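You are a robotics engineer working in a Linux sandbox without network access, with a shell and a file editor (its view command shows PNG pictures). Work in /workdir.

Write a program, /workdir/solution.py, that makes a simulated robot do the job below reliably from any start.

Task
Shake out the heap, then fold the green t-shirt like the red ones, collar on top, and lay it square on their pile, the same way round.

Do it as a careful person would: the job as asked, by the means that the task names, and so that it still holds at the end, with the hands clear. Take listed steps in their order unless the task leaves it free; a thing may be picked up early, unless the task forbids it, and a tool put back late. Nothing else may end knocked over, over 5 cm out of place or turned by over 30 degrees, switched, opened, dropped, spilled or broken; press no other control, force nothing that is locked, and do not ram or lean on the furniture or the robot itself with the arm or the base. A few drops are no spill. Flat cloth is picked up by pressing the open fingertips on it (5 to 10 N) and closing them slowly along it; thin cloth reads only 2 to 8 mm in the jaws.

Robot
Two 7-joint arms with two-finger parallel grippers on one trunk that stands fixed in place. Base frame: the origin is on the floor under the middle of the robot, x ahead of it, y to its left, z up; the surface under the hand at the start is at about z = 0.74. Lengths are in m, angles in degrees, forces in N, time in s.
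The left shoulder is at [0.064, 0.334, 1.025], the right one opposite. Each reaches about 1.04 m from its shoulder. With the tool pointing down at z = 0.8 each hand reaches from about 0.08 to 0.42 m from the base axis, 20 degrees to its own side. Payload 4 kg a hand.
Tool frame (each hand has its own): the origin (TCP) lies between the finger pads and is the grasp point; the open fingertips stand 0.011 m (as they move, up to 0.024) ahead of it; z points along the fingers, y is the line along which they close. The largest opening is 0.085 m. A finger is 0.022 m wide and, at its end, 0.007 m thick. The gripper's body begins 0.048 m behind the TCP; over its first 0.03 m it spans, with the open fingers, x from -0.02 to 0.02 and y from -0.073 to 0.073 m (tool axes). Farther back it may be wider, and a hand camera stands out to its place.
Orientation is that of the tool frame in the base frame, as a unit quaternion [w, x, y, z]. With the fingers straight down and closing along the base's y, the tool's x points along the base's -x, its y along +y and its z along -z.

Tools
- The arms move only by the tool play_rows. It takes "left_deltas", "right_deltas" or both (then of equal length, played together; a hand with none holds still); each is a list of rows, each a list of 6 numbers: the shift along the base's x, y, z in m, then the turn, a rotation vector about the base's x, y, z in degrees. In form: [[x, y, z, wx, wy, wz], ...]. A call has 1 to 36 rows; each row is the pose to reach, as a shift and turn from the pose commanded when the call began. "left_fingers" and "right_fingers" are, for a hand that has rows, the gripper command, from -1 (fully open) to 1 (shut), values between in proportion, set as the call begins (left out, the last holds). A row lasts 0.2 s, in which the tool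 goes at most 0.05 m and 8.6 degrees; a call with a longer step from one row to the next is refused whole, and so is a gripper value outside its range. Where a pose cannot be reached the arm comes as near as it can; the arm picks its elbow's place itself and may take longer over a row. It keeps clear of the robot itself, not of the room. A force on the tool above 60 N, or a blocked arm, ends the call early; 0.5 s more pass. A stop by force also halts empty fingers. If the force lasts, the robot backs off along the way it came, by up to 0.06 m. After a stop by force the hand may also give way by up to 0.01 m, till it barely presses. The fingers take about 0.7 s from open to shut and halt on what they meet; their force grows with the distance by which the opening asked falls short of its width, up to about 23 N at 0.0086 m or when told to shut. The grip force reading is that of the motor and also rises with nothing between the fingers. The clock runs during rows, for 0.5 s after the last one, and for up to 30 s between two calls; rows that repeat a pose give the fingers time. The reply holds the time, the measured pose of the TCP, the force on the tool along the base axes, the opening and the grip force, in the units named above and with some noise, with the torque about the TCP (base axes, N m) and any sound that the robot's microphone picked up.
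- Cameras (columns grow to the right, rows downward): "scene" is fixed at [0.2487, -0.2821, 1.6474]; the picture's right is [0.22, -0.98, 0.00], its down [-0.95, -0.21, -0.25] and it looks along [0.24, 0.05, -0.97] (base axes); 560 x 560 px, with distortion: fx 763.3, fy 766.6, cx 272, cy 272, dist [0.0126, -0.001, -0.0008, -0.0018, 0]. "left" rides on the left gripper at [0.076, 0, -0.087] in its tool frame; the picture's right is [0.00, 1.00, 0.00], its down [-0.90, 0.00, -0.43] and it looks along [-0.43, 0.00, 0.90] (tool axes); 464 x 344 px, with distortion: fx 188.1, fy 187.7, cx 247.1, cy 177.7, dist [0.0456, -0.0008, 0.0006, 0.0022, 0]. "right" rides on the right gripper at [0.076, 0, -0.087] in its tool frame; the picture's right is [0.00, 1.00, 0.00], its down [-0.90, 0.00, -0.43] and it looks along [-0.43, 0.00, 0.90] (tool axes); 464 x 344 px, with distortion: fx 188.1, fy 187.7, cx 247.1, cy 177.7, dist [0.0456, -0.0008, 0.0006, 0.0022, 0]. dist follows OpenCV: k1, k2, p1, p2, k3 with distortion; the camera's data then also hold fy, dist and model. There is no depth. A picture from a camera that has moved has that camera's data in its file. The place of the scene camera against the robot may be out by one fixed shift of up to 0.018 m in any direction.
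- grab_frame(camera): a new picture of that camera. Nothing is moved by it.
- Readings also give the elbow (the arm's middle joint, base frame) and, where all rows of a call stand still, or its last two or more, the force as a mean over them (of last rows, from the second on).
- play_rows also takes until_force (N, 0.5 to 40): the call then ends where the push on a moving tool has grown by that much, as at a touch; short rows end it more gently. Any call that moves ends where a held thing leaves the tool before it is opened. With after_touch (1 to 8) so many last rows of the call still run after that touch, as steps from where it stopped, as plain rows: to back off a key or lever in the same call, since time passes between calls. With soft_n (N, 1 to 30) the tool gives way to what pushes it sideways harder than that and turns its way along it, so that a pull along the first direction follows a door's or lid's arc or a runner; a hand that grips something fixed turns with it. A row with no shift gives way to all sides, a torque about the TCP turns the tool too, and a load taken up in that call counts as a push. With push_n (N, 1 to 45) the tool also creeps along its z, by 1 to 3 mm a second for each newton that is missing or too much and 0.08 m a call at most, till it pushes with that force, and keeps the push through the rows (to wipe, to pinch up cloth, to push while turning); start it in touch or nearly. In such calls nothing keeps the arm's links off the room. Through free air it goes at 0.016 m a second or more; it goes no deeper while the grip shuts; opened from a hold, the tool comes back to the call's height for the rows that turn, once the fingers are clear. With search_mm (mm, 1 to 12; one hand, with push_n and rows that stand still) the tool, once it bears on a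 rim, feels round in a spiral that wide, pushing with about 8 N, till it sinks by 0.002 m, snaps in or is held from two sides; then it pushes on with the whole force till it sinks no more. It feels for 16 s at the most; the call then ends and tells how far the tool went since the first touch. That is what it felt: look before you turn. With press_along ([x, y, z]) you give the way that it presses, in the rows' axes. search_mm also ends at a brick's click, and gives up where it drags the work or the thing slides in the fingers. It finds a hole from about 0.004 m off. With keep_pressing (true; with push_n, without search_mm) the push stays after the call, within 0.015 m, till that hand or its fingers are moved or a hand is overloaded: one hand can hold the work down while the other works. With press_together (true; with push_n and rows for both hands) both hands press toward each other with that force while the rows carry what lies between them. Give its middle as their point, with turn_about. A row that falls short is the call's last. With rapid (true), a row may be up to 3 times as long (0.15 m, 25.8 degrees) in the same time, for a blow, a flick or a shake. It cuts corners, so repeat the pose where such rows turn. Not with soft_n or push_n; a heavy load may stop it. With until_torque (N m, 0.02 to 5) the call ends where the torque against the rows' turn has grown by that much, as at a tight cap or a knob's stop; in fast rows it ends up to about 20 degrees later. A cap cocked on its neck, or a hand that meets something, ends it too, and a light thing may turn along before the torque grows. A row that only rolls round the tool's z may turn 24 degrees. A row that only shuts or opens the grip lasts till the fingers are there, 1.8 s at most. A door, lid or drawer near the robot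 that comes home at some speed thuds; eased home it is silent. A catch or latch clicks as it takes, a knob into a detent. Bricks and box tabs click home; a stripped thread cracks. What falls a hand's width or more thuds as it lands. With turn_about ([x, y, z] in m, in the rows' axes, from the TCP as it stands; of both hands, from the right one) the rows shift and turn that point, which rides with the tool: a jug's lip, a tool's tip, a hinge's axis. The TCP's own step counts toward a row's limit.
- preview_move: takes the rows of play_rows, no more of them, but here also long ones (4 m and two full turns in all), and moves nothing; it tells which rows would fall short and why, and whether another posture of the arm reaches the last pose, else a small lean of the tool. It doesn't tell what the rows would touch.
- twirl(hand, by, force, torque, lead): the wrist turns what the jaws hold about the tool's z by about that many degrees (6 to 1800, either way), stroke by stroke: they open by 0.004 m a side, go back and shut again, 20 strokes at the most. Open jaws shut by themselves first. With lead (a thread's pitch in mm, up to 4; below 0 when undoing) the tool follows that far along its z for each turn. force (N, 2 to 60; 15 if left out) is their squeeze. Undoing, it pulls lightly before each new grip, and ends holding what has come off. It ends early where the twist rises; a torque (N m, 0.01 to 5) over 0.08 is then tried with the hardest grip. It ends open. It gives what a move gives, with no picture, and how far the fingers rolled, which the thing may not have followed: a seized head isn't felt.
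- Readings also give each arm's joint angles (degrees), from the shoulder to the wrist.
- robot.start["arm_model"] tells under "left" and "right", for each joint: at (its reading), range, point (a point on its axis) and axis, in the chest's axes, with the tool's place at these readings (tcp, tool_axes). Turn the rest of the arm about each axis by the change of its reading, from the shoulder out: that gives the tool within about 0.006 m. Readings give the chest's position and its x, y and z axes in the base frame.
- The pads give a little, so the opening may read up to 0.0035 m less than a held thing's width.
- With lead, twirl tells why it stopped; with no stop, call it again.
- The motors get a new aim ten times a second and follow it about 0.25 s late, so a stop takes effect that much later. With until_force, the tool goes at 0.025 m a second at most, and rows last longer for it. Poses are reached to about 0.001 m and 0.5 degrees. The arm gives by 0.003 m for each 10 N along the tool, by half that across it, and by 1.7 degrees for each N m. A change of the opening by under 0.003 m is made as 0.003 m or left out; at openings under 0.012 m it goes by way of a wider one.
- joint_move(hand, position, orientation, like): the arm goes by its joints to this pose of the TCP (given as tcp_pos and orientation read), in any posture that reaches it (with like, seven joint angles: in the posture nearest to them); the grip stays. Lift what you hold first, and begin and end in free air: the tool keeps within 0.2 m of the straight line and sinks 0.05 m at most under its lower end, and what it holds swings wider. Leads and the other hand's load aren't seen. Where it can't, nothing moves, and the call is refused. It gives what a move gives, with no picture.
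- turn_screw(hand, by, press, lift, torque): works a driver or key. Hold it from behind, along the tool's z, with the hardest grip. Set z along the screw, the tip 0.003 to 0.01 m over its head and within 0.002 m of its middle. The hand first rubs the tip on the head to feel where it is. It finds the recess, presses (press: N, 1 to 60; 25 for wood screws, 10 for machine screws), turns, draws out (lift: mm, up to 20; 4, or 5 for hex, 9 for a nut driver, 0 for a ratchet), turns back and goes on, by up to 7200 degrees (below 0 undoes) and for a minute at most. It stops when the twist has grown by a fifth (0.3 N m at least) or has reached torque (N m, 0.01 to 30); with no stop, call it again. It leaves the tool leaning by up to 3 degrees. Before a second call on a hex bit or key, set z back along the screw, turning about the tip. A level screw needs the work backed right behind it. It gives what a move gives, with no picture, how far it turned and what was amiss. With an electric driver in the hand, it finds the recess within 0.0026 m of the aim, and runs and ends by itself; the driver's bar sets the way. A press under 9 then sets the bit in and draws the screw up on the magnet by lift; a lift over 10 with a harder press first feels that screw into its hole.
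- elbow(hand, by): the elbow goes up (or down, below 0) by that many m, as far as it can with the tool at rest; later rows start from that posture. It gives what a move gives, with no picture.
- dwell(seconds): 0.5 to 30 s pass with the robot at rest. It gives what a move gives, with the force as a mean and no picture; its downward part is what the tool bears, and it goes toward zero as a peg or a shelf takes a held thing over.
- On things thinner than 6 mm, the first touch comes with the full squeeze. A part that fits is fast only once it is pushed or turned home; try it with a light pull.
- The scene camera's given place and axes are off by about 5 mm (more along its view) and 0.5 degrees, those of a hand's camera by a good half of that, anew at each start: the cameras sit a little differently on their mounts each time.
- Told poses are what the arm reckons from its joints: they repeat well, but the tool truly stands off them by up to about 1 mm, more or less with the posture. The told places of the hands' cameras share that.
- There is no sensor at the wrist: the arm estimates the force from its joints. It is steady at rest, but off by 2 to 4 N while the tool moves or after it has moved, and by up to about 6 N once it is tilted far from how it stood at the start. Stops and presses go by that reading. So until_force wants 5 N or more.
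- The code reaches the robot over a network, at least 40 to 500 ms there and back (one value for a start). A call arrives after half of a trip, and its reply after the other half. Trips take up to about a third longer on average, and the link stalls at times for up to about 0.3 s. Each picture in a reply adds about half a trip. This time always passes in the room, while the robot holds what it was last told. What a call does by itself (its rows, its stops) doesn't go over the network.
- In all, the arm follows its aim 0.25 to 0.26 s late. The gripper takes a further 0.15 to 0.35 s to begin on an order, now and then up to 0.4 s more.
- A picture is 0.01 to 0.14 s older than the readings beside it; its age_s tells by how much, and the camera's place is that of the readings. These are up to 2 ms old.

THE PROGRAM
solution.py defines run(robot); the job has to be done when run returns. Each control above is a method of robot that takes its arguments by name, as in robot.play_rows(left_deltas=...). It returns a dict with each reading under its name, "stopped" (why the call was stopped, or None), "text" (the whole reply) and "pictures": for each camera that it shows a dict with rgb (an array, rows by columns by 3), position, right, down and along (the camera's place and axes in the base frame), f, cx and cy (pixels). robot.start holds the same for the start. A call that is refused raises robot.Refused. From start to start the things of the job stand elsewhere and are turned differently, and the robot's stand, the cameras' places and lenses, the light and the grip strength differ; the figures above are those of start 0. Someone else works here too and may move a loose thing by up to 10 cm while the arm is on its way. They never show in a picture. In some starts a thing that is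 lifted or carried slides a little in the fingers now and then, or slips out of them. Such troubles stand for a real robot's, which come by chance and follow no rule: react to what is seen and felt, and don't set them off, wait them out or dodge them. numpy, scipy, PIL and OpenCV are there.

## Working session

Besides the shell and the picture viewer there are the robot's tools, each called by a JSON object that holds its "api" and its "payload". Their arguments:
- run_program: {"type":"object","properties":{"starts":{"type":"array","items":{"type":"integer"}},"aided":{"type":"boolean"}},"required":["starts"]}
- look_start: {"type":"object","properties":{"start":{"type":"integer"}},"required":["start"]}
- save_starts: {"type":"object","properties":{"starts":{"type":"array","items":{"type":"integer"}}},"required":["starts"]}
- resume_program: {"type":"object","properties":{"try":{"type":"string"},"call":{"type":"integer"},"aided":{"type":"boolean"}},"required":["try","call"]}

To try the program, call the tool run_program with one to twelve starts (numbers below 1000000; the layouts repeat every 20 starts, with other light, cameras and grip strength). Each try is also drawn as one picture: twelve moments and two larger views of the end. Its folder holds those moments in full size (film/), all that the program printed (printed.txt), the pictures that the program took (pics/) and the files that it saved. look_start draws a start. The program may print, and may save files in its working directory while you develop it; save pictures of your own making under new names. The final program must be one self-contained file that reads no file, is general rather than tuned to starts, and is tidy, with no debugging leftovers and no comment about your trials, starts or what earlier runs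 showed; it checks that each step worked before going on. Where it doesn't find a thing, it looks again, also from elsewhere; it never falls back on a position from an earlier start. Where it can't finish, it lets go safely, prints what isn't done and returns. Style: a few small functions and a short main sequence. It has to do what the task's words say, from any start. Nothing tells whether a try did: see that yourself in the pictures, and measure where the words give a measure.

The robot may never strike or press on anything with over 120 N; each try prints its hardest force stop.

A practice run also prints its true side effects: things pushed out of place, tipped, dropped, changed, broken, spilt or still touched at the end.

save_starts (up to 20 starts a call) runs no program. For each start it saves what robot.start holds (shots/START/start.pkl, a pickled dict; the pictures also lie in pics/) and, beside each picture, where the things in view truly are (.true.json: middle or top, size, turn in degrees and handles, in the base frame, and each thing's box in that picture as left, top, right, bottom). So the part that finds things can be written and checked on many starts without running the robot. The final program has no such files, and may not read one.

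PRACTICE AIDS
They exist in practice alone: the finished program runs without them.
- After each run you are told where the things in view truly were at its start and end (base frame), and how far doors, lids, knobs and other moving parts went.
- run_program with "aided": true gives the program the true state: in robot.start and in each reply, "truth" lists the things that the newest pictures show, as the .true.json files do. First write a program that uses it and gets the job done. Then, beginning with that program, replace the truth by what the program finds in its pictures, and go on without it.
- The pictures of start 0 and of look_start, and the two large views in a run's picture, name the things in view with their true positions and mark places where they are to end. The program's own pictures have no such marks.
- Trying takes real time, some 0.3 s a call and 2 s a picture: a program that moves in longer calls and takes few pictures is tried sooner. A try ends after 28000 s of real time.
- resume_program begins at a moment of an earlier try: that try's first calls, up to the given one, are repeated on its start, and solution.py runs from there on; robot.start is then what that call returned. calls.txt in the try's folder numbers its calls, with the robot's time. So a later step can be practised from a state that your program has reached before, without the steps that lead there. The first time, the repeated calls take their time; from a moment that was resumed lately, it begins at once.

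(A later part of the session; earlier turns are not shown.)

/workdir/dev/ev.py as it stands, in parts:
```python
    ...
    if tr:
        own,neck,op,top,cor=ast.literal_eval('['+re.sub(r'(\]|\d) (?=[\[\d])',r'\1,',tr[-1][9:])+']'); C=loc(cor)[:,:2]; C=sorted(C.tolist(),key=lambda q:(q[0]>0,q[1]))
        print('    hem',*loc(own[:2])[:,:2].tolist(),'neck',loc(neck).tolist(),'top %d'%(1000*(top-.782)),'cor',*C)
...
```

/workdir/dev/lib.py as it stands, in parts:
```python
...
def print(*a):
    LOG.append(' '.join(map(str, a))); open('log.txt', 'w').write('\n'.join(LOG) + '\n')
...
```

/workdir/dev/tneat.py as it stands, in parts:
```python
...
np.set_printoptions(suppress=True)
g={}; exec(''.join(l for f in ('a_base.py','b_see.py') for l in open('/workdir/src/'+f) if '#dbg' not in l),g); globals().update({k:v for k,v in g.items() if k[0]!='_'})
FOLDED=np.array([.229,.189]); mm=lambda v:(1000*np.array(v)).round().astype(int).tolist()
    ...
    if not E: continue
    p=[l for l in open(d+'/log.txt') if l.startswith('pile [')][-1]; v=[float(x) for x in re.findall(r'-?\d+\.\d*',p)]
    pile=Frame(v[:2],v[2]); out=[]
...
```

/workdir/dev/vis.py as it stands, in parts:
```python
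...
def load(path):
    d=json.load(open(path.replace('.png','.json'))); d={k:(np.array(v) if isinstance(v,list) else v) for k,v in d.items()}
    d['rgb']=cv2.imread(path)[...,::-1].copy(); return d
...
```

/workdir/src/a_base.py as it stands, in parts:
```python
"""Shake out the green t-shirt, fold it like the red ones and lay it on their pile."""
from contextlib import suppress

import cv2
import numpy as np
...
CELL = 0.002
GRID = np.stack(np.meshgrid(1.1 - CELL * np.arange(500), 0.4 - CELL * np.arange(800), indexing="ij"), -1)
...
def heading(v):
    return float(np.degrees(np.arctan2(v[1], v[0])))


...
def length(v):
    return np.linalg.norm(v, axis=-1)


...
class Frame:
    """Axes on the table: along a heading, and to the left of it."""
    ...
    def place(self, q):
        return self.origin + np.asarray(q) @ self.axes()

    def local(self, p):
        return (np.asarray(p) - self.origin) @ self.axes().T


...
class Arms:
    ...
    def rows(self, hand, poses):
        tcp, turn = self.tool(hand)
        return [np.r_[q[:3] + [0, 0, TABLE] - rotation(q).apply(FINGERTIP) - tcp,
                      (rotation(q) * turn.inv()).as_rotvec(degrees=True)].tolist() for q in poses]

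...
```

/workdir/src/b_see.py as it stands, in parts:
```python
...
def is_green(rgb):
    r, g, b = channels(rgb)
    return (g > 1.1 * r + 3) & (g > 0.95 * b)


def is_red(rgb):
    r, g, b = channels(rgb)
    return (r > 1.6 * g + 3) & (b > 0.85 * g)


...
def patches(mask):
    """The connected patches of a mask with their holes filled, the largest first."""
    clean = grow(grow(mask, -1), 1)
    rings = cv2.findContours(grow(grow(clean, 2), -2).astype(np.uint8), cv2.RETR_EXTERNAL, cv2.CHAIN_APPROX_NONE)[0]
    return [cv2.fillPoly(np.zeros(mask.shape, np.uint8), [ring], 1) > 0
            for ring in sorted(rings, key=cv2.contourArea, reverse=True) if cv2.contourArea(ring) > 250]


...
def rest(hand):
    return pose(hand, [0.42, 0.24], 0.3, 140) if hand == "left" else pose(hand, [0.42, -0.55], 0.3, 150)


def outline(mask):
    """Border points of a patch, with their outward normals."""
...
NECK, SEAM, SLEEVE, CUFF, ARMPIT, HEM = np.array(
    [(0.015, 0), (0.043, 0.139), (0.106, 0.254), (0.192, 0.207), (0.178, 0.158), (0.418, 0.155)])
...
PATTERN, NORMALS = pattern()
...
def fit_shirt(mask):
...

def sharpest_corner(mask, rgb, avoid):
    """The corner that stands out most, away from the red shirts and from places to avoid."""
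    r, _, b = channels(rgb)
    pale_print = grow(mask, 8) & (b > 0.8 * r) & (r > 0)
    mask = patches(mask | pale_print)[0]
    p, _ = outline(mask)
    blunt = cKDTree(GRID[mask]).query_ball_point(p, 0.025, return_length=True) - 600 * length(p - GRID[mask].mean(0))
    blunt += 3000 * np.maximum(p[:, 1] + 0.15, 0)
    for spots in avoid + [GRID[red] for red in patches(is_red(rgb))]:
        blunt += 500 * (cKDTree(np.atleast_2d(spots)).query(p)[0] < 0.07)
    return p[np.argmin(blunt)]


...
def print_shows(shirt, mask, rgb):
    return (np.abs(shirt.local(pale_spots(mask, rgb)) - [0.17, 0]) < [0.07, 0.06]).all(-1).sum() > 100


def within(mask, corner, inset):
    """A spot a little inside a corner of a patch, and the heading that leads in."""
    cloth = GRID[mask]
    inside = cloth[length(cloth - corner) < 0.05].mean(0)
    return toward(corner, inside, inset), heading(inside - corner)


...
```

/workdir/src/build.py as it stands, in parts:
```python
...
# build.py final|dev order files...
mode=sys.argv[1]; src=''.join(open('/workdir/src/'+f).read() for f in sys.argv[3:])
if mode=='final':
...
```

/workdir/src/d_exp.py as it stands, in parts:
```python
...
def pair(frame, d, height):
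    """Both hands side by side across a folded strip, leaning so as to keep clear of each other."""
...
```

View /tmp/b.png

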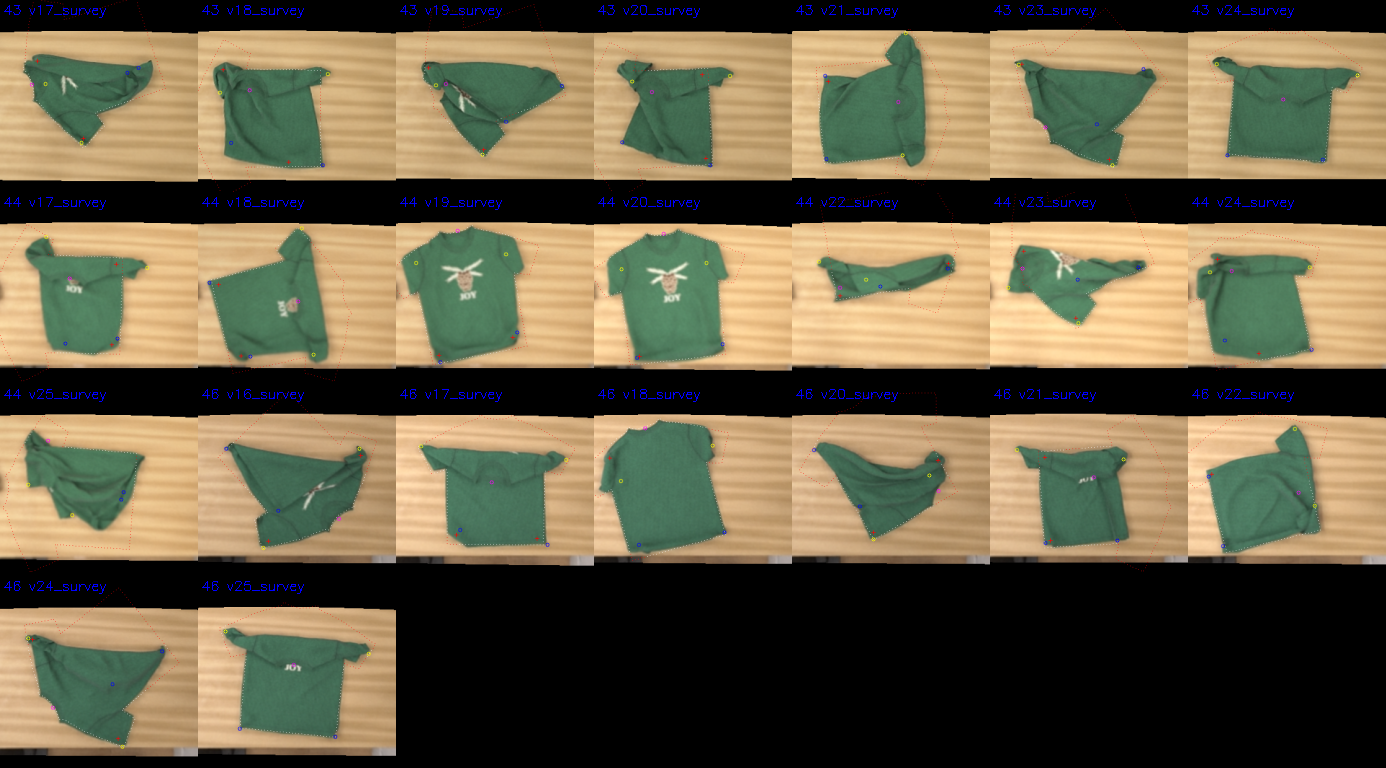

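View /tmp/a.png

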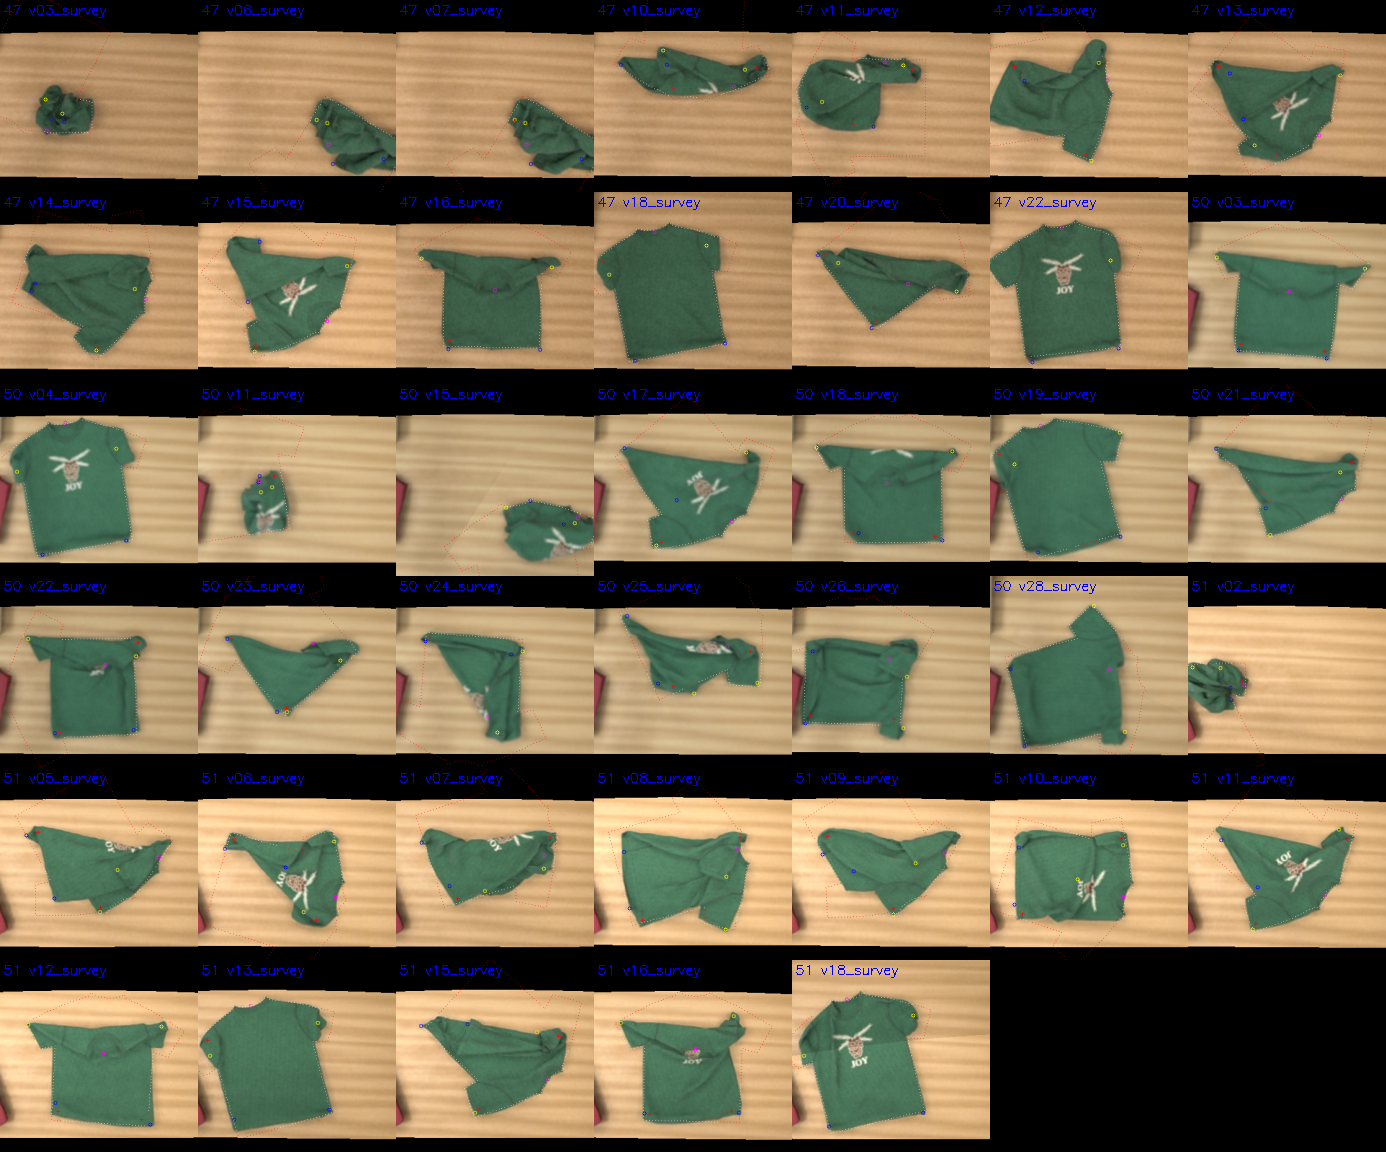

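```bash
cd /workdir; cat > dev/ds.py <<'E'
import sys,glob,re,ast,cv2,numpy as np,pickle,os
g={}; exec(''.join(l for f in ('a_base.py','b_see.py') for l in open('/workdir/src/'+f) if '#dbg' not in l),g); globals().update({k:v for k,v in g.items() if k[0]!='_'})
out=[]
for d in sorted(glob.glob('runs/0*_start*')):
    if not os.path.exists(d+'/log.txt'): continue
    L=open(d+'/log.txt').read().splitlines(); V=[(i,l.split()[1]) for i,l in enumerate(L) if l.startswith('view')]
    for k,(i,name) in enumerate(V):
        if 'survey' not in name or i+2>=len(L) or not L[i+1].startswith('   truth') or L[i+2].startswith('view'): continue
        f=d+'/raw'+name[1:]
        if not os.path.exists(f): continue
        try: own,neck,op,top,cor=ast.literal_eval('['+re.sub(r'(\]|\d) (?=[\[\d])',r'\1,',L[i+1][9:])+']')
        except Exception as e: continue
        rgb=cv2.imread(f)[...,::-1]; P=patches(is_green(rgb))
        if not P: continue
        s=fit_shirt(P[0])
        out.append(dict(f=f,own=np.array(own),neck=np.array(neck),open=op,mask=np.packbits(P[0]),fit=(s.origin,s.head,s.match,s.outside),up=print_shows(s,P[0],rgb)))
pickle.dump(out,open('/tmp/ds.pkl','wb')); print(len(out)); import collections; print(collections.Counter(o['f'][5:8] for o in out))
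E
time python dev/ds.py
```

```text
610
Counter({'024': 146, '013': 98, '011': 71, '016': 69, '015': 65, '010': 53, '018': 52, '023': 50, '012': 3, '014': 2, '009': 1})
real	1m23.450s
user	1m22.109s
sys	0m0.996s
```

```bash
cd /workdir; cat > dev/hem1.py <<'E'
import pickle,numpy as np,cv2
np.set_printoptions(precision=3,suppress=True,linewidth=200)
g={}; exec(''.join(l for f in ('a_base.py','b_see.py') for l in open('/workdir/src/'+f) if '#dbg' not in l),g); globals().update({k:v for k,v in g.items() if k[0]!='_'})
D=pickle.load(open('/tmp/ds.pkl','rb'))
DEPTH=np.array([.012,.025,.045,.07,.1,.14])
F=[];
for o in D:
    mask=np.unpackbits(o['mask']).reshape(500,800)>0; cloth=GRID[mask]; R=[]
    for head in range(0,360,3):
        q=Frame([0,0],head).local(cloth); d=q[:,0].max()-q[:,0]
        lo,hi,n=[],[],[]
        for z in DEPTH:
            a=q[np.abs(d-z)<.002,1]
            if len(a)==0: a=np.zeros(1)
            lo.append(a.min()); hi.append(a.max()); n.append(len(a)*CELL**2/.004)
        gr=Frame([0,0],head).place([(q[:,0].max()-.025,lo[1]+.02),(q[:,0].max()-.025,hi[1]-.02)])
        e=length(gr[:,None]-o['own'][:2,:2]); err=min(max(e[0,0],e[1,1]),max(e[0,1],e[1,0]))
        R.append(np.r_[err,lo,hi,n,len(cloth)*CELL**2,d.max()])
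    F.append(R)
np.save('/tmp/hemF.npy',np.array(F))
E
time python dev/hem1.py; python -c "import sklearn" 
```

```text
real	0m27.532s
user	0m27.640s
sys	0m0.056s
Traceback (most recent call last):
  File "<string>", line 1, in <module>
    import sklearn
ModuleNotFoundError: No module named 'sklearn'
```

```bash
cd /workdir; cat > dev/hem2.py <<'E'
import pickle,numpy as np,cv2
np.set_printoptions(precision=3,suppress=True,linewidth=200)
g={}; exec(''.join(l for f in ('a_base.py','b_see.py') for l in open('/workdir/src/'+f) if '#dbg' not in l),g); globals().update({k:v for k,v in g.items() if k[0]!='_'})
D=pickle.load(open('/tmp/ds.pkl','rb')); F=np.load('/tmp/hemF.npy')
err,lo,hi,n,area=F[...,0],F[...,1:7],F[...,7:13],F[...,13:19],F[:,0,19]; w=hi-lo
flat=np.array([o['open'] for o in D])>0.8
print('views',len(D),'with hem reachable',(err.min(1)<.06).sum(),'flat',flat.sum())
best=err.argmin(1); I=np.arange(len(D)); ok=err.min(1)<.05
print('true hem widths pct'); print(np.percentile(n[I,best][ok&~flat],[5,25,50,75,95],axis=0))
# old
old=[];
for o in D:
    s=Frame(*o['fit'][:2]); m=o['fit'][2]; h=min(m[length(PATTERN-HEM*[1,k])<.14].mean() for k in (1,-1))*(m.mean()>.33)
    gr=s.place([(HEM-.02)*[1,k] for k in (1,-1)]); e=length(gr[:,None]-o['own'][:2,:2]); old.append((h,min(max(e[0,0],e[1,1]),max(e[0,1],e[1,0]))))
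old=np.array(old); sel=~flat
print('old: fires',(old[sel,0]>.45).sum(),'right',((old[sel,0]>.45)&(old[sel,1]<.07)).sum(),'of',(err.min(1)<.07)[sel].sum())
def test(name,S):
    b=S.argmax(1); s=S[I,b]; e=err[I,b]; o=np.argsort(-s[sel]); good=(e[sel]<.07)[o]
    print(name,*['%d:%d(%.2f)'%(k,good[:k].sum(),s[sel][o][k]) for k in (120,140,160,180,200,220,250)],'flat',(e[flat]<.07).mean().round(2))
    return b,s,e
G=lambda x,m,s:np.exp(-((x-m)/s)**2)
for ks in ([1,2,3],[0,1,2,3],[0,1,2,3,4],[0,1,2,3,4,5],[1,2,3,4]):
  for s in (.03,.05):
    test('%s %s'%(ks,s),G(n[...,ks],np.array([.27,.285,.295,.295,.295,.295])[ks],s).mean(-1))
E
python dev/hem2.py
```

```text
views 610 with hem reachable 494 flat 94
true hem widths pct
[[0.04  0.092 0.156 0.162 0.155 0.14 ]
 [0.1   0.179 0.218 0.23  0.212 0.174]
 [0.169 0.26  0.277 0.274 0.272 0.251]
 [0.233 0.303 0.31  0.314 0.315 0.315]
 [0.292 0.319 0.322 0.325 0.324 0.325]]
old: fires 116 right 107 of 415
[1, 2, 3] 0.03 120:92(0.73) 140:101(0.68) 160:106(0.66) 180:109(0.64) 200:114(0.62) 220:119(0.60) 250:124(0.57) flat 0.91
[1, 2, 3] 0.05 120:93(0.88) 140:105(0.85) 160:114(0.82) 180:126(0.80) 200:129(0.78) 220:135(0.77) 250:139(0.73) flat 0.98
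[0, 1, 2, 3] 0.03 120:100(0.61) 140:114(0.57) 160:126(0.52) 180:133(0.50) 200:135(0.48) 220:137(0.47) 250:139(0.44) flat 0.97
[0, 1, 2, 3] 0.05 120:110(0.81) 140:125(0.77) 160:137(0.73) 180:146(0.69) 200:149(0.67) 220:153(0.64) 250:155(0.60) flat 1.0
[0, 1, 2, 3, 4] 0.03 120:95(0.60) 140:103(0.58) 160:112(0.56) 180:113(0.54) 200:119(0.52) 220:123(0.51) 250:127(0.48) flat 0.98
[0, 1, 2, 3, 4] 0.05 120:111(0.79) 140:124(0.76) 160:131(0.72) 180:139(0.69) 200:145(0.67) 220:147(0.65) 250:152(0.62) flat 1.0
[0, 1, 2, 3, 4, 5] 0.03 120:83(0.61) 140:90(0.59) 160:95(0.57) 180:101(0.55) 200:105(0.52) 220:111(0.50) 250:113(0.48) flat 1.0
[0, 1, 2, 3, 4, 5] 0.05 120:112(0.77) 140:120(0.74) 160:132(0.70) 180:137(0.68) 200:139(0.65) 220:141(0.64) 250:145(0.62) flat 1.0
[1, 2, 3, 4] 0.03 120:78(0.71) 140:86(0.70) 160:91(0.67) 180:98(0.65) 200:103(0.63) 220:110(0.62) 250:117(0.58) flat 0.96
[1, 2, 3, 4] 0.05 120:95(0.85) 140:105(0.83) 160:113(0.82) 180:119(0.80) 200:127(0.78) 220:137(0.77) 250:139(0.73) flat 1.0
```

```bash
cd /workdir; cat > dev/hem3.py <<'E'
import pickle,numpy as np,cv2
np.set_printoptions(precision=3,suppress=True,linewidth=200)
g={}; exec(''.join(l for f in ('a_base.py','b_see.py') for l in open('/workdir/src/'+f) if '#dbg' not in l),g); globals().update({k:v for k,v in g.items() if k[0]!='_'})
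D=pickle.load(open('/tmp/ds.pkl','rb')); rows=[]
for v,o in enumerate(D):
    mask=np.unpackbits(o['mask']).reshape(500,800)>0; cloth=GRID[mask]; rgb=cv2.imread(o['f'])[...,::-1]
    p,nr=outline(mask); T=cKDTree(cloth)
    cov=[T.query_ball_point(p,r,return_length=True)*CELL**2/(np.pi*r*r) for r in (.02,.04,.07)]
    c=np.flatnonzero((cov[1]==ndimage.minimum_filter1d(cov[1],21,mode='wrap'))&(cov[1]<.43))
    for i in c:
        for j in c:
            k=np.arange(i,j+len(p)*(j<i))%len(p); L=length(p[i]-p[j])
            if not .2<L<.36 or len(k)*CELL>.5: continue
            fr=Frame(p[i],heading(p[j]-p[i])); q=fr.local(p[k]); a=fr.local(cloth); sgn=np.sign(a[:,1].mean())
            gr=np.array([within(mask,p[x],.025)[0] for x in (i,j)]); e=length(gr[:,None]-o['own'][:2,:2]); err=min(max(e[0,0],e[1,1]),max(e[0,1],e[1,0]))
            y=a[:,1]*sgn; band=lambda z:a[np.abs(y-z)<.002,0] if (np.abs(y-z)<.002).any() else np.array([L/2])
            rows.append([v,err,L,(q[:,1]*sgn).max(),-(q[:,1]*sgn).min(),np.abs(q[:,1]).mean(),-y.min(),y.max(),len(cloth)*CELL**2,*[f([cv[i],cv[j]]) for cv in cov for f in (min,max)],*[np.ptp(band(z)) for z in (.05,.1,.16)],o['open'],i,j])
np.save('/tmp/hemP.npy',np.array(rows)); print(len(rows))
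E
time python dev/hem3.py; cat > dev/hem4.py <<'E'
import numpy as np
from scipy.optimize import minimize
np.set_printoptions(precision=3,suppress=True,linewidth=200)
R=np.load('/tmp/hemP.npy'); R=R[R[:,18]<=.8]; v=R[:,0].astype(int); y=R[:,1]<.07
names='L in out mean beyond depth area c2min c2max c4min c4max c7min c7max w5 w10 w16'.split(); X=R[:,2:18]
print('views with a true pair',len(set(v[y])),'pairs',len(y),y.sum())
for k,nm in enumerate(names): print(nm,np.percentile(X[y,k],[5,25,50,75,95]),np.percentile(X[~y,k],[5,25,50,75,95]))
def test(name,S):
    b=np.array([np.flatnonzero(v==u)[S[v==u].argmax()] for u in np.unique(v)]); o=b[np.argsort(-S[b])]
    print(name,*['%d:%d(%.2f)'%(k,y[o][:k].sum(),S[o][k]) for k in (120,140,160,180,200,220,250)]); return o
Z=(X-X.mean(0))/X.std(0); Z=np.c_[Z,Z**2,np.ones(len(Z))]
w=minimize(lambda w:(np.logaddexp(0,-(2*y-1)*(Z@w)).sum()+w[:-1]@w[:-1],Z.T@(1/(1+np.exp(-Z@w))-y)+2*np.r_[w[:-1],0]),np.zeros(Z.shape[1]),jac=True).x
print(*['%s %.1f %.1f;'%t for t in zip(names,w[:16],w[16:32])]); test('logit',Z@w)
E
python dev/hem4.py
```

```text
6083
views with a true pair 256 pairs 4782 426
L [0.219 0.247 0.276 0.3   0.315] [0.202 0.223 0.249 0.302 0.342]
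in [0.    0.    0.    0.003 0.036] [0.    0.    0.005 0.047 0.122]
out [0.001 0.006 0.014 0.03  0.087] [0.    0.002 0.031 0.071 0.12 ]
mean [0.002 0.005 0.011 0.021 0.07 ] [0.006 0.018 0.033 0.052 0.08 ]
beyond [0.002 0.006 0.017 0.036 0.091] [0.002 0.021 0.054 0.076 0.125]
depth [0.158 0.262 0.318 0.369 0.411] [0.09  0.132 0.26  0.354 0.446]
area [0.042 0.054 0.088 0.102 0.112] [0.026 0.031 0.069 0.095 0.109]
c2min [0.259 0.306 0.328 0.344 0.394] [0.232 0.315 0.344 0.369 0.398]
c2max [0.319 0.347 0.368 0.398 0.442] [0.334 0.366 0.385 0.411 0.442]
c4min [0.218 0.266 0.291 0.305 0.36 ] [0.193 0.276 0.318 0.341 0.376]
c4max [0.283 0.31  0.332 0.378 0.42 ] [0.298 0.343 0.377 0.398 0.425]
c7min [0.178 0.253 0.274 0.286 0.369] [0.164 0.261 0.301 0.336 0.389]
c7max [0.266 0.292 0.313 0.372 0.437] [0.285 0.347 0.377 0.408 0.453]
w5 [0.193 0.245 0.286 0.311 0.329] [0.166 0.205 0.285 0.325 0.381]
w10 [0.148 0.213 0.273 0.314 0.32 ] [0.    0.134 0.276 0.322 0.387]
w16 [0.    0.16  0.245 0.314 0.32 ] [0.    0.    0.225 0.313 0.408]
L 0.9 -1.1; in -3.0 1.0; out -2.3 0.7; mean -0.3 -0.2; beyond -0.6 -0.0; depth -1.0 -0.9; area 2.2 -0.3; c2min -0.2 0.0; c2max 0.1 0.0; c4min -0.4 -0.4; c4max -0.3 0.0; c7min 0.4 0.2; c7max -0.1 0.2; w5 -1.3 -0.2; w10 -0.3 -0.4; w16 -1.9 -0.5;
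logit 120:118(1.35) 140:136(1.04) 160:153(0.83) 180:171(0.39) 200:185(0.14) 220:196(-0.22) 250:208(-0.77)
real	0m23.886s
user	0m24.015s
sys	0m0.176s
```

```bash
cd /workdir; cat >> dev/hem4.py <<'E'
g=dict(zip(names,X.T)); globals().update({k+'_':x for k,x in g.items()})
dev=np.maximum(in_,out_); wide=np.maximum(np.max([w5_,w10_,w16_],0)-.33,0); short=np.maximum(.305-L_,0); long=np.maximum(L_-.315,0)
def fit(**f):
    Z=np.c_[np.array(list(f.values())).T*100,np.ones(len(y))]
    w=minimize(lambda w:(np.logaddexp(0,-(2*y-1)*(Z@w)).sum(),Z.T@(1/(1+np.exp(-Z@w))-y)),np.zeros(Z.shape[1]),jac=True).x
    test(' '.join('%s %.2f'%t for t in zip(list(f)+['b'],w))+'\n    ',Z@w)
off=np.abs(L_-.3)
fit(off=off,dev=dev,c=c4min_+c4max_)
fit(off=off,mean=mean_,c=c4min_+c4max_)
fit(off=off,dev=dev,c=c4min_+c4max_,area=area_)
fit(off=off,dev=dev,c=c4min_+c4max_,area=area_,wide=wide)
fit(off=off,dev=dev,c=c4min_+c4max_,area=area_,depth=np.maximum(depth_-.42,0))
fit(short=short,long=long,i=in_,out=out_,c=c4min_+c4max_,area=area_,wide=wide)
fit(short=short,long=long,i=in_,out=beyond_,c=c4min_+c4max_,area=area_,wide=wide,w16=w16_)
fit(short=short,long=long,i=in_,out=beyond_,c=c4min_+c4max_,area=area_,depth=depth_,w16=w16_)
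fit(short=short,long=long,i=in_,out=beyond_,c=c4min_+c4max_,area=area_,w16=w16_)
fit(short=short,long=long,i=in_,out=beyond_,c=c4min_+c4max_,w16=w16_)
fit(short=short,long=long,i=in_,out=beyond_,c=c4min_+c4max_)
fit(off=off,i=in_,out=beyond_,c=c4min_+c4max_,area=area_,w16=w16_)
E
python dev/hem4.py | tail -24
```

```text
off -0.19 dev -0.37 c -0.02 b 1.73
     120:100(-0.62) 140:107(-0.70) 160:118(-0.81) 180:129(-0.91) 200:135(-1.02) 220:142(-1.11) 250:153(-1.23)
off -0.18 mean -0.49 c -0.02 b 0.97
     120:84(-0.89) 140:95(-0.98) 160:102(-1.07) 180:106(-1.12) 200:114(-1.17) 220:121(-1.25) 250:127(-1.35)
off -0.21 dev -0.40 c -0.03 area -0.10 b 2.92
     120:86(-0.49) 140:96(-0.59) 160:105(-0.70) 180:112(-0.80) 200:124(-0.91) 220:136(-1.02) 250:145(-1.22)
off -0.23 dev -0.46 c -0.00 area -0.09 wide -0.51 b 2.01
     120:102(-0.08) 140:116(-0.26) 160:130(-0.39) 180:139(-0.56) 200:148(-0.73) 220:158(-0.88) 250:168(-1.00)
off -0.20 dev -0.32 c -0.06 area -0.03 depth -3.25 b 4.02
     120:96(-0.38) 140:106(-0.50) 160:116(-0.63) 180:123(-0.71) 200:132(-0.83) 220:138(-0.93) 250:149(-1.04)
short -0.20 long -1.25 i -0.55 out -0.42 c -0.02 area -0.09 wide -0.45 b 3.56
     120:107(0.07) 140:122(-0.17) 160:132(-0.29) 180:140(-0.42) 200:151(-0.54) 220:164(-0.65) 250:181(-0.86)
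short -0.16 long -1.39 i -0.44 out -0.34 c -0.04 area 0.30 wide -0.35 w16 -0.09 b 3.21
     120:118(-0.05) 140:135(-0.20) 160:149(-0.39) 180:161(-0.54) 200:168(-0.70) 220:178(-0.82) 250:191(-1.02)
short -0.13 long -1.50 i -0.44 out -0.32 c -0.07 area 0.46 depth -0.03 w16 -0.11 b 4.33
     120:105(-0.13) 140:121(-0.29) 160:137(-0.50) 180:147(-0.67) 200:156(-0.83) 220:164(-0.97) 250:176(-1.15)
short -0.14 long -1.48 i -0.46 out -0.31 c -0.06 area 0.38 w16 -0.11 b 3.83
     120:108(-0.15) 140:123(-0.30) 160:138(-0.48) 180:150(-0.67) 200:158(-0.82) 220:170(-0.93) 250:178(-1.07)
short -0.18 long -1.53 i -0.46 out -0.32 c -0.06 w16 -0.04 b 5.21
     120:93(-0.32) 140:111(-0.45) 160:122(-0.57) 180:135(-0.67) 200:141(-0.75) 220:151(-0.82) 250:162(-0.95)
short -0.14 long -1.42 i -0.46 out -0.25 c -0.06 b 3.83
     120:107(-0.44) 140:119(-0.55) 160:128(-0.64) 180:140(-0.75) 200:148(-0.81) 220:154(-0.89) 250:167(-1.05)
off -0.17 i -0.48 out -0.33 c -0.05 area 0.36 w16 -0.10 b 3.46
     120:102(-0.22) 140:118(-0.35) 160:134(-0.46) 180:149(-0.64) 200:159(-0.85) 220:166(-0.97) 250:177(-1.15)
```

```bash
cd /workdir; cat > dev/hem5.py <<'E'
import pickle,numpy as np,cv2,sys
np.set_printoptions(precision=3,suppress=True,linewidth=200)
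g={}; exec(''.join(l for f in ('a_base.py','b_see.py') for l in open('/workdir/src/'+f) if '#dbg' not in l),g); globals().update({k:v for k,v in g.items() if k[0]!='_'})
D=pickle.load(open('/tmp/ds.pkl','rb')); R=np.load('/tmp/hemP.npy'); v=R[:,0].astype(int)
names='L in out mean beyond depth area c2min c2max c4min c4max c7min c7max w5 w10 w16'.split(); globals().update({k+'_':x for k,x in zip(names,R[:,2:18].T)})
old=[]
for o in D:
    s=Frame(*o['fit'][:2]); m=o['fit'][2]; h=min(m[length(PATTERN-HEM*[1,k])<.14].mean() for k in (1,-1))
    gr=s.place([(HEM-.02)*[1,k] for k in (1,-1)]); e=length(gr[:,None]-o['own'][:2,:2]); old.append((h,m.mean(),o['fit'][3],min(max(e[0,0],e[1,1]),max(e[0,1],e[1,0])),o['open']))
old=np.array(old)
for lo,hi in ((.33,.38),(.38,.42),(.42,.46),(.46,.6),(.6,1)):
  for a,b in ((0,.3),(.3,.45),(.45,.7),(.7,1)):
    k=(old[:,1]>lo)&(old[:,1]<=hi)&(old[:,0]>=a)&(old[:,0]<b); print('m',lo,hi,'hem',a,b,k.sum(),(old[k,3]<.07).sum(),end=' | ')
  print()
wide=np.maximum(np.max([w5_,w10_,w16_],0)-.33,0); short=np.maximum(.305-L_,0); long=np.maximum(L_-.315,0)
def test(name,C):
    out=np.array([(C[v==u].min(),R[v==u][C[v==u].argmin(),1]) if (v==u).any() else (9,9) for u in range(len(D))])
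    sure=(old[:,0]>.45)&(old[:,1]>.45); rest=~sure&(old[:,4]<=.8); o=np.argsort(out[rest,0])
    print(name,'sure',sure.sum(),(old[sure,3]<.07).sum(),(out[sure,1]<.07).sum(),np.percentile(out[sure,0],[50,90,97]),'rest',rest.sum(),*['%d:%d(%.3f)'%(k,(out[rest,1][o][:k]<.07).sum(),out[rest,0][o][k]) for k in (30,50,70,90,110,130,160)]); return out,rest
c=c4min_+c4max_
test('a',.4*short+3*long+in_+.8*beyond_+wide)
test('b',.4*short+3*long+in_+.8*beyond_+wide+.1*(c-.5))
test('c',.4*short+3*long+in_+.8*beyond_+wide+.2*(c-.5))
test('d',.4*short+3*long+in_+.8*beyond_+.2*(c-.5))
test('e',.4*short+3*long+np.maximum(in_,out_)+.2*(c-.5))
test('f',.4*short+3*long+np.maximum(in_,out_)+.2*(c-.5)+wide)
test('g',.4*short+3*long+np.maximum(in_,out_)+.3*(c4max_-.25)+wide)
test('h',.4*short+3*long+np.maximum(in_,out_)+.3*(c4max_-.25)+wide+np.maximum(depth_-.42,0))
test('i',np.abs(L_-.295)*.7+np.maximum(in_,out_)+.2*(c-.5)+wide)
test('j',np.abs(L_-.295)*.7+np.maximum(in_,out_)+.2*(c7min_+c7max_-.5)+wide)
test('k',.4*short+3*long+np.maximum(in_,out_)+.15*(c7min_+c7max_-.5))
test('l',.4*short+3*long+np.maximum(in_,out_)+.15*(c7min_+c7max_-.5)+np.maximum(.08-area_,0)*.5)
E
python dev/hem5.py
```

```text
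m 0.33 0.38 hem 0 0.3 29 2 | m 0.33 0.38 hem 0.3 0.45 1 0 | m 0.33 0.38 hem 0.45 0.7 9 5 | m 0.33 0.38 hem 0.7 1 2 1 | 
m 0.38 0.42 hem 0 0.3 24 7 | m 0.38 0.42 hem 0.3 0.45 1 1 | m 0.38 0.42 hem 0.45 0.7 6 4 | m 0.38 0.42 hem 0.7 1 5 3 | 
m 0.42 0.46 hem 0 0.3 28 12 | m 0.42 0.46 hem 0.3 0.45 2 1 | m 0.42 0.46 hem 0.45 0.7 1 1 | m 0.42 0.46 hem 0.7 1 9 9 | 
m 0.46 0.6 hem 0 0.3 41 3 | m 0.46 0.6 hem 0.3 0.45 7 7 | m 0.46 0.6 hem 0.45 0.7 3 3 | m 0.46 0.6 hem 0.7 1 90 90 | 
m 0.6 1 hem 0 0.3 0 0 | m 0.6 1 hem 0.3 0.45 0 0 | m 0.6 1 hem 0.45 0.7 9 9 | m 0.6 1 hem 0.7 1 73 73 | 
a sure 177 177 177 [0.01  0.018 0.026] rest 430 30:26(0.020) 50:38(0.026) 70:52(0.030) 90:62(0.033) 110:73(0.036) 130:78(0.038) 160:88(0.041)
b sure 177 177 177 [0.021 0.034 0.045] rest 430 30:25(0.029) 50:40(0.036) 70:49(0.040) 90:63(0.043) 110:73(0.047) 130:83(0.050) 160:91(0.054)
c sure 177 177 175 [0.031 0.052 0.064] rest 430 30:26(0.037) 50:37(0.044) 70:50(0.049) 90:58(0.052) 110:69(0.055) 130:78(0.059) 160:88(0.064)
d sure 177 177 172 [0.031 0.05  0.064] rest 430 30:23(0.034) 50:36(0.041) 70:47(0.046) 90:58(0.050) 110:65(0.053) 130:75(0.056) 160:82(0.060)
e sure 177 177 169 [0.032 0.049 0.065] rest 430 30:20(0.034) 50:35(0.041) 70:44(0.047) 90:54(0.051) 110:63(0.054) 130:70(0.057) 160:76(0.061)
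f sure 177 177 172 [0.032 0.054 0.066] rest 430 30:22(0.037) 50:36(0.045) 70:48(0.049) 90:58(0.053) 110:67(0.056) 130:73(0.059) 160:82(0.066)
g sure 177 177 175 [0.03  0.052 0.066] rest 430 30:26(0.042) 50:43(0.050) 70:56(0.054) 90:69(0.061) 110:80(0.067) 130:85(0.072) 160:92(0.075)
h sure 177 177 176 [0.031 0.052 0.067] rest 430 30:26(0.042) 50:43(0.050) 70:56(0.054) 90:70(0.062) 110:81(0.069) 130:85(0.073) 160:97(0.077)
i sure 177 177 172 [0.035 0.057 0.07 ] rest 430 30:24(0.041) 50:35(0.047) 70:45(0.054) 90:52(0.059) 110:59(0.063) 130:68(0.066) 160:76(0.071)
j sure 177 177 168 [0.028 0.049 0.059] rest 430 30:25(0.031) 50:37(0.039) 70:46(0.046) 90:54(0.050) 110:60(0.054) 130:68(0.058) 160:81(0.063)
k sure 177 177 173 [0.022 0.039 0.05 ] rest 430 30:22(0.028) 50:35(0.032) 70:46(0.037) 90:59(0.041) 110:69(0.044) 130:77(0.048) 160:83(0.053)
l sure 177 177 173 [0.022 0.039 0.05 ] rest 430 30:25(0.029) 50:38(0.036) 70:50(0.041) 90:64(0.045) 110:71(0.049) 130:77(0.052) 160:82(0.056)
```

```bash
cd /workdir/src; mkdir -p old024; cp a_base.py b_see.py c_act.py d_fold.py z_dbg.py old024/
python - <<'E'
def sub(f,a,b):
    s=open(f).read(); assert s.count(a)==1,(f,a,s.count(a)); open(f,'w').write(s.replace(a,b))
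sub('a_base.py','from contextlib import suppress\n','from contextlib import suppress\nfrom itertools import permutations\n')
sub('b_see.py','''def sharpest_corner(mask, rgb, avoid):''','''def bluntness(mask, points, radius):
    """The share of a disc round each point that the patch covers: a quarter at a square corner."""
    return cKDTree(GRID[mask]).query_ball_point(points, radius, return_length=True) * (CELL / radius) ** 2 / np.pi


def likely_hem(mask):
    """Two sharp corners about a hem's length apart with a straight edge between them, or none."""
    p, _ = outline(mask)
    blunt = bluntness(mask, p, 0.04)
    corners = np.flatnonzero((blunt == ndimage.minimum_filter1d(blunt, 21, mode="wrap")) & (blunt < 0.43))
    pairs = [(0.06, [])]
    for i, j in permutations(corners, 2):
        ring = Frame(p[i], heading(p[j] - p[i])).local(np.roll(p, -i, 0))
        edge, body = ring[:(j - i) % len(p) + 1], ring[np.abs(ring[:, 1]) < 0.16]
        extra = edge[-1, 0] - 2 * HEM[1]
        misfit = (np.abs(edge[:, 1]).max() + max(-0.4 * extra, 3 * extra - 0.015)
                  + 0.3 * (blunt[[i, j]].max() - 0.25) + max(np.ptp(body[:, 0]) - 0.34, 0))
        pairs.append((misfit, p[[i, j]]))
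    return min(pairs, key=lambda pair: pair[0])[1]


def sharpest_corner(mask, rgb, avoid):''')
sub('b_see.py','''    blunt = cKDTree(GRID[mask]).query_ball_point(p, 0.025, return_length=True) - 600 * length(p - GRID[mask].mean(0))
    blunt += 3000 * np.maximum(p[:, 1] + 0.15, 0)
    for spots in avoid + [GRID[red] for red in patches(is_red(rgb))]:
        blunt += 500 * (cKDTree(np.atleast_2d(spots)).query(p)[0] < 0.07)
''','''    blunt = bluntness(mask, p, 0.025) - 1.22 * length(p - GRID[mask].mean(0)) + 6 * np.maximum(p[:, 1] + 0.15, 0)
    for spots in avoid + [GRID[red] for red in patches(is_red(rgb))]:
        blunt += cKDTree(np.atleast_2d(spots)).query(p)[0] < 0.07
''')
E
cat > ../dev/hem6.py <<'E'
import pickle,numpy as np,cv2,sys
g={}; exec(''.join(l for f in ('a_base.py','b_see.py') for l in open('/workdir/src/'+f) if '#dbg' not in l).replace('pairs = [(0.06, [])]','pairs = [(1, [])]').replace('pair[0])[1]','pair[0])'),g); globals().update({k:v for k,v in g.items() if k[0]!='_'})
D=pickle.load(open('/tmp/ds.pkl','rb')); R=[]
for o in D:
    m=o['fit'][2]; h=min(m[length(PATTERN-HEM*[1,k])<.14].mean() for k in (1,-1))
    if m.mean()>.42 and h>.3: continue
    mask=np.unpackbits(o['mask']).reshape(500,800)>0; c,P=likely_hem(mask)
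    if len(P)==0: continue
    gr=np.array([within(mask,p,.025)[0] for p in P]); e=length(gr[:,None]-o['own'][:2,:2]); R.append((c,min(max(e[0,0],e[1,1]),max(e[0,1],e[1,0])),m.mean(),m[length(PATTERN-NECK)<.09].mean(),o['f'],gr))
R.sort(key=lambda r:r[0]); good=np.array([r[1]<.07 for r in R])
print(len(R),*['%d:%d(%.3f)'%(k,good[:k].sum(),R[k][0]) for k in (30,50,70,90,110,130,160)])
print('024:',[(r[4][14:22],round(r[0],3),r[1]<.07) for r in R if '024_' in r[4] and r[0]<.075])
ims=[]
for r in [r for r in R if r[0]<.066 and r[1]>=.07][:35]:
    im=cv2.imread(r[4]); 
    for p in r[5]: cv2.drawMarker(im,(int((.4-p[1])/.002),int((1.1-p[0])/.002)),(0,0,255),cv2.MARKER_CROSS,11,2)
    for p in [o for o in D if o['f']==r[4]][0]['own'][:2]: cv2.circle(im,(int((.4-p[1])/.002),int((1.1-p[0])/.002)),5,(255,0,0),2)
    m=cv2.resize(im[130:420,285:605],None,fx=.6,fy=.6,interpolation=cv2.INTER_AREA); cv2.putText(m,'%.3f m%.2f c%.2f'%(r[0],r[2],r[3]),(3,14),0,.45,(255,0,0),1); ims.append(m)
while len(ims)%7: ims.append(ims[0]*0)
cv2.imwrite('/tmp/a.png',np.vstack([np.hstack(ims[i:i+7]) for i in range(0,len(ims),7)]))
E
cd ..; python dev/hem6.py
```

```text
416 30:25(0.048) 50:41(0.055) 70:57(0.063) 90:69(0.071) 110:79(0.076) 130:90(0.080) 160:99(0.086)
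024: [('45/raw20', np.float64(0.024), np.True_), ('50/raw23', np.float64(0.028), np.False_), ('46/raw22', np.float64(0.028), np.False_), ('53/raw16', np.float64(0.033), np.True_), ('44/raw24', np.float64(0.038), np.False_), ('45/raw19', np.float64(0.039), np.True_), ('43/raw20', np.float64(0.04), np.True_), ('51/raw08', np.float64(0.041), np.False_), ('47/raw20', np.float64(0.041), np.True_), ('43/raw18', np.float64(0.043), np.True_), ('45/raw07', np.float64(0.044), np.True_), ('45/raw09', np.float64(0.044), np.True_), ('50/raw26', np.float64(0.045), np.False_), ('51/raw16', np.float64(0.046), np.True_), ('50/raw22', np.float64(0.048), np.True_), ('51/raw10', np.float64(0.053), np.True_), ('50/raw24', np.float64(0.054), np.False_), ('45/raw10', np.float64(0.055), np.True_), ('46/raw21', np.float64(0.055), np.True_), ('43/raw21', np.float64(0.06), np.True_), ('48/raw05', np.float64(0.061), np.False_), ('47/raw07', np.float64(0.064), np.False_), ('41/raw20', np.float64(0.065), np.True_), ('47/raw06', np.float64(0.067), np.False_), ('51/raw07', np.float64(0.069), np.True_), ('40/raw11', np.float64(0.07), np.False_), ('44/raw18', np.float64(0.073), np.True_), ('45/raw16', np.float64(0.073), np.True_), ('50/raw15', np.float64(0.074), np.False_)]
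```

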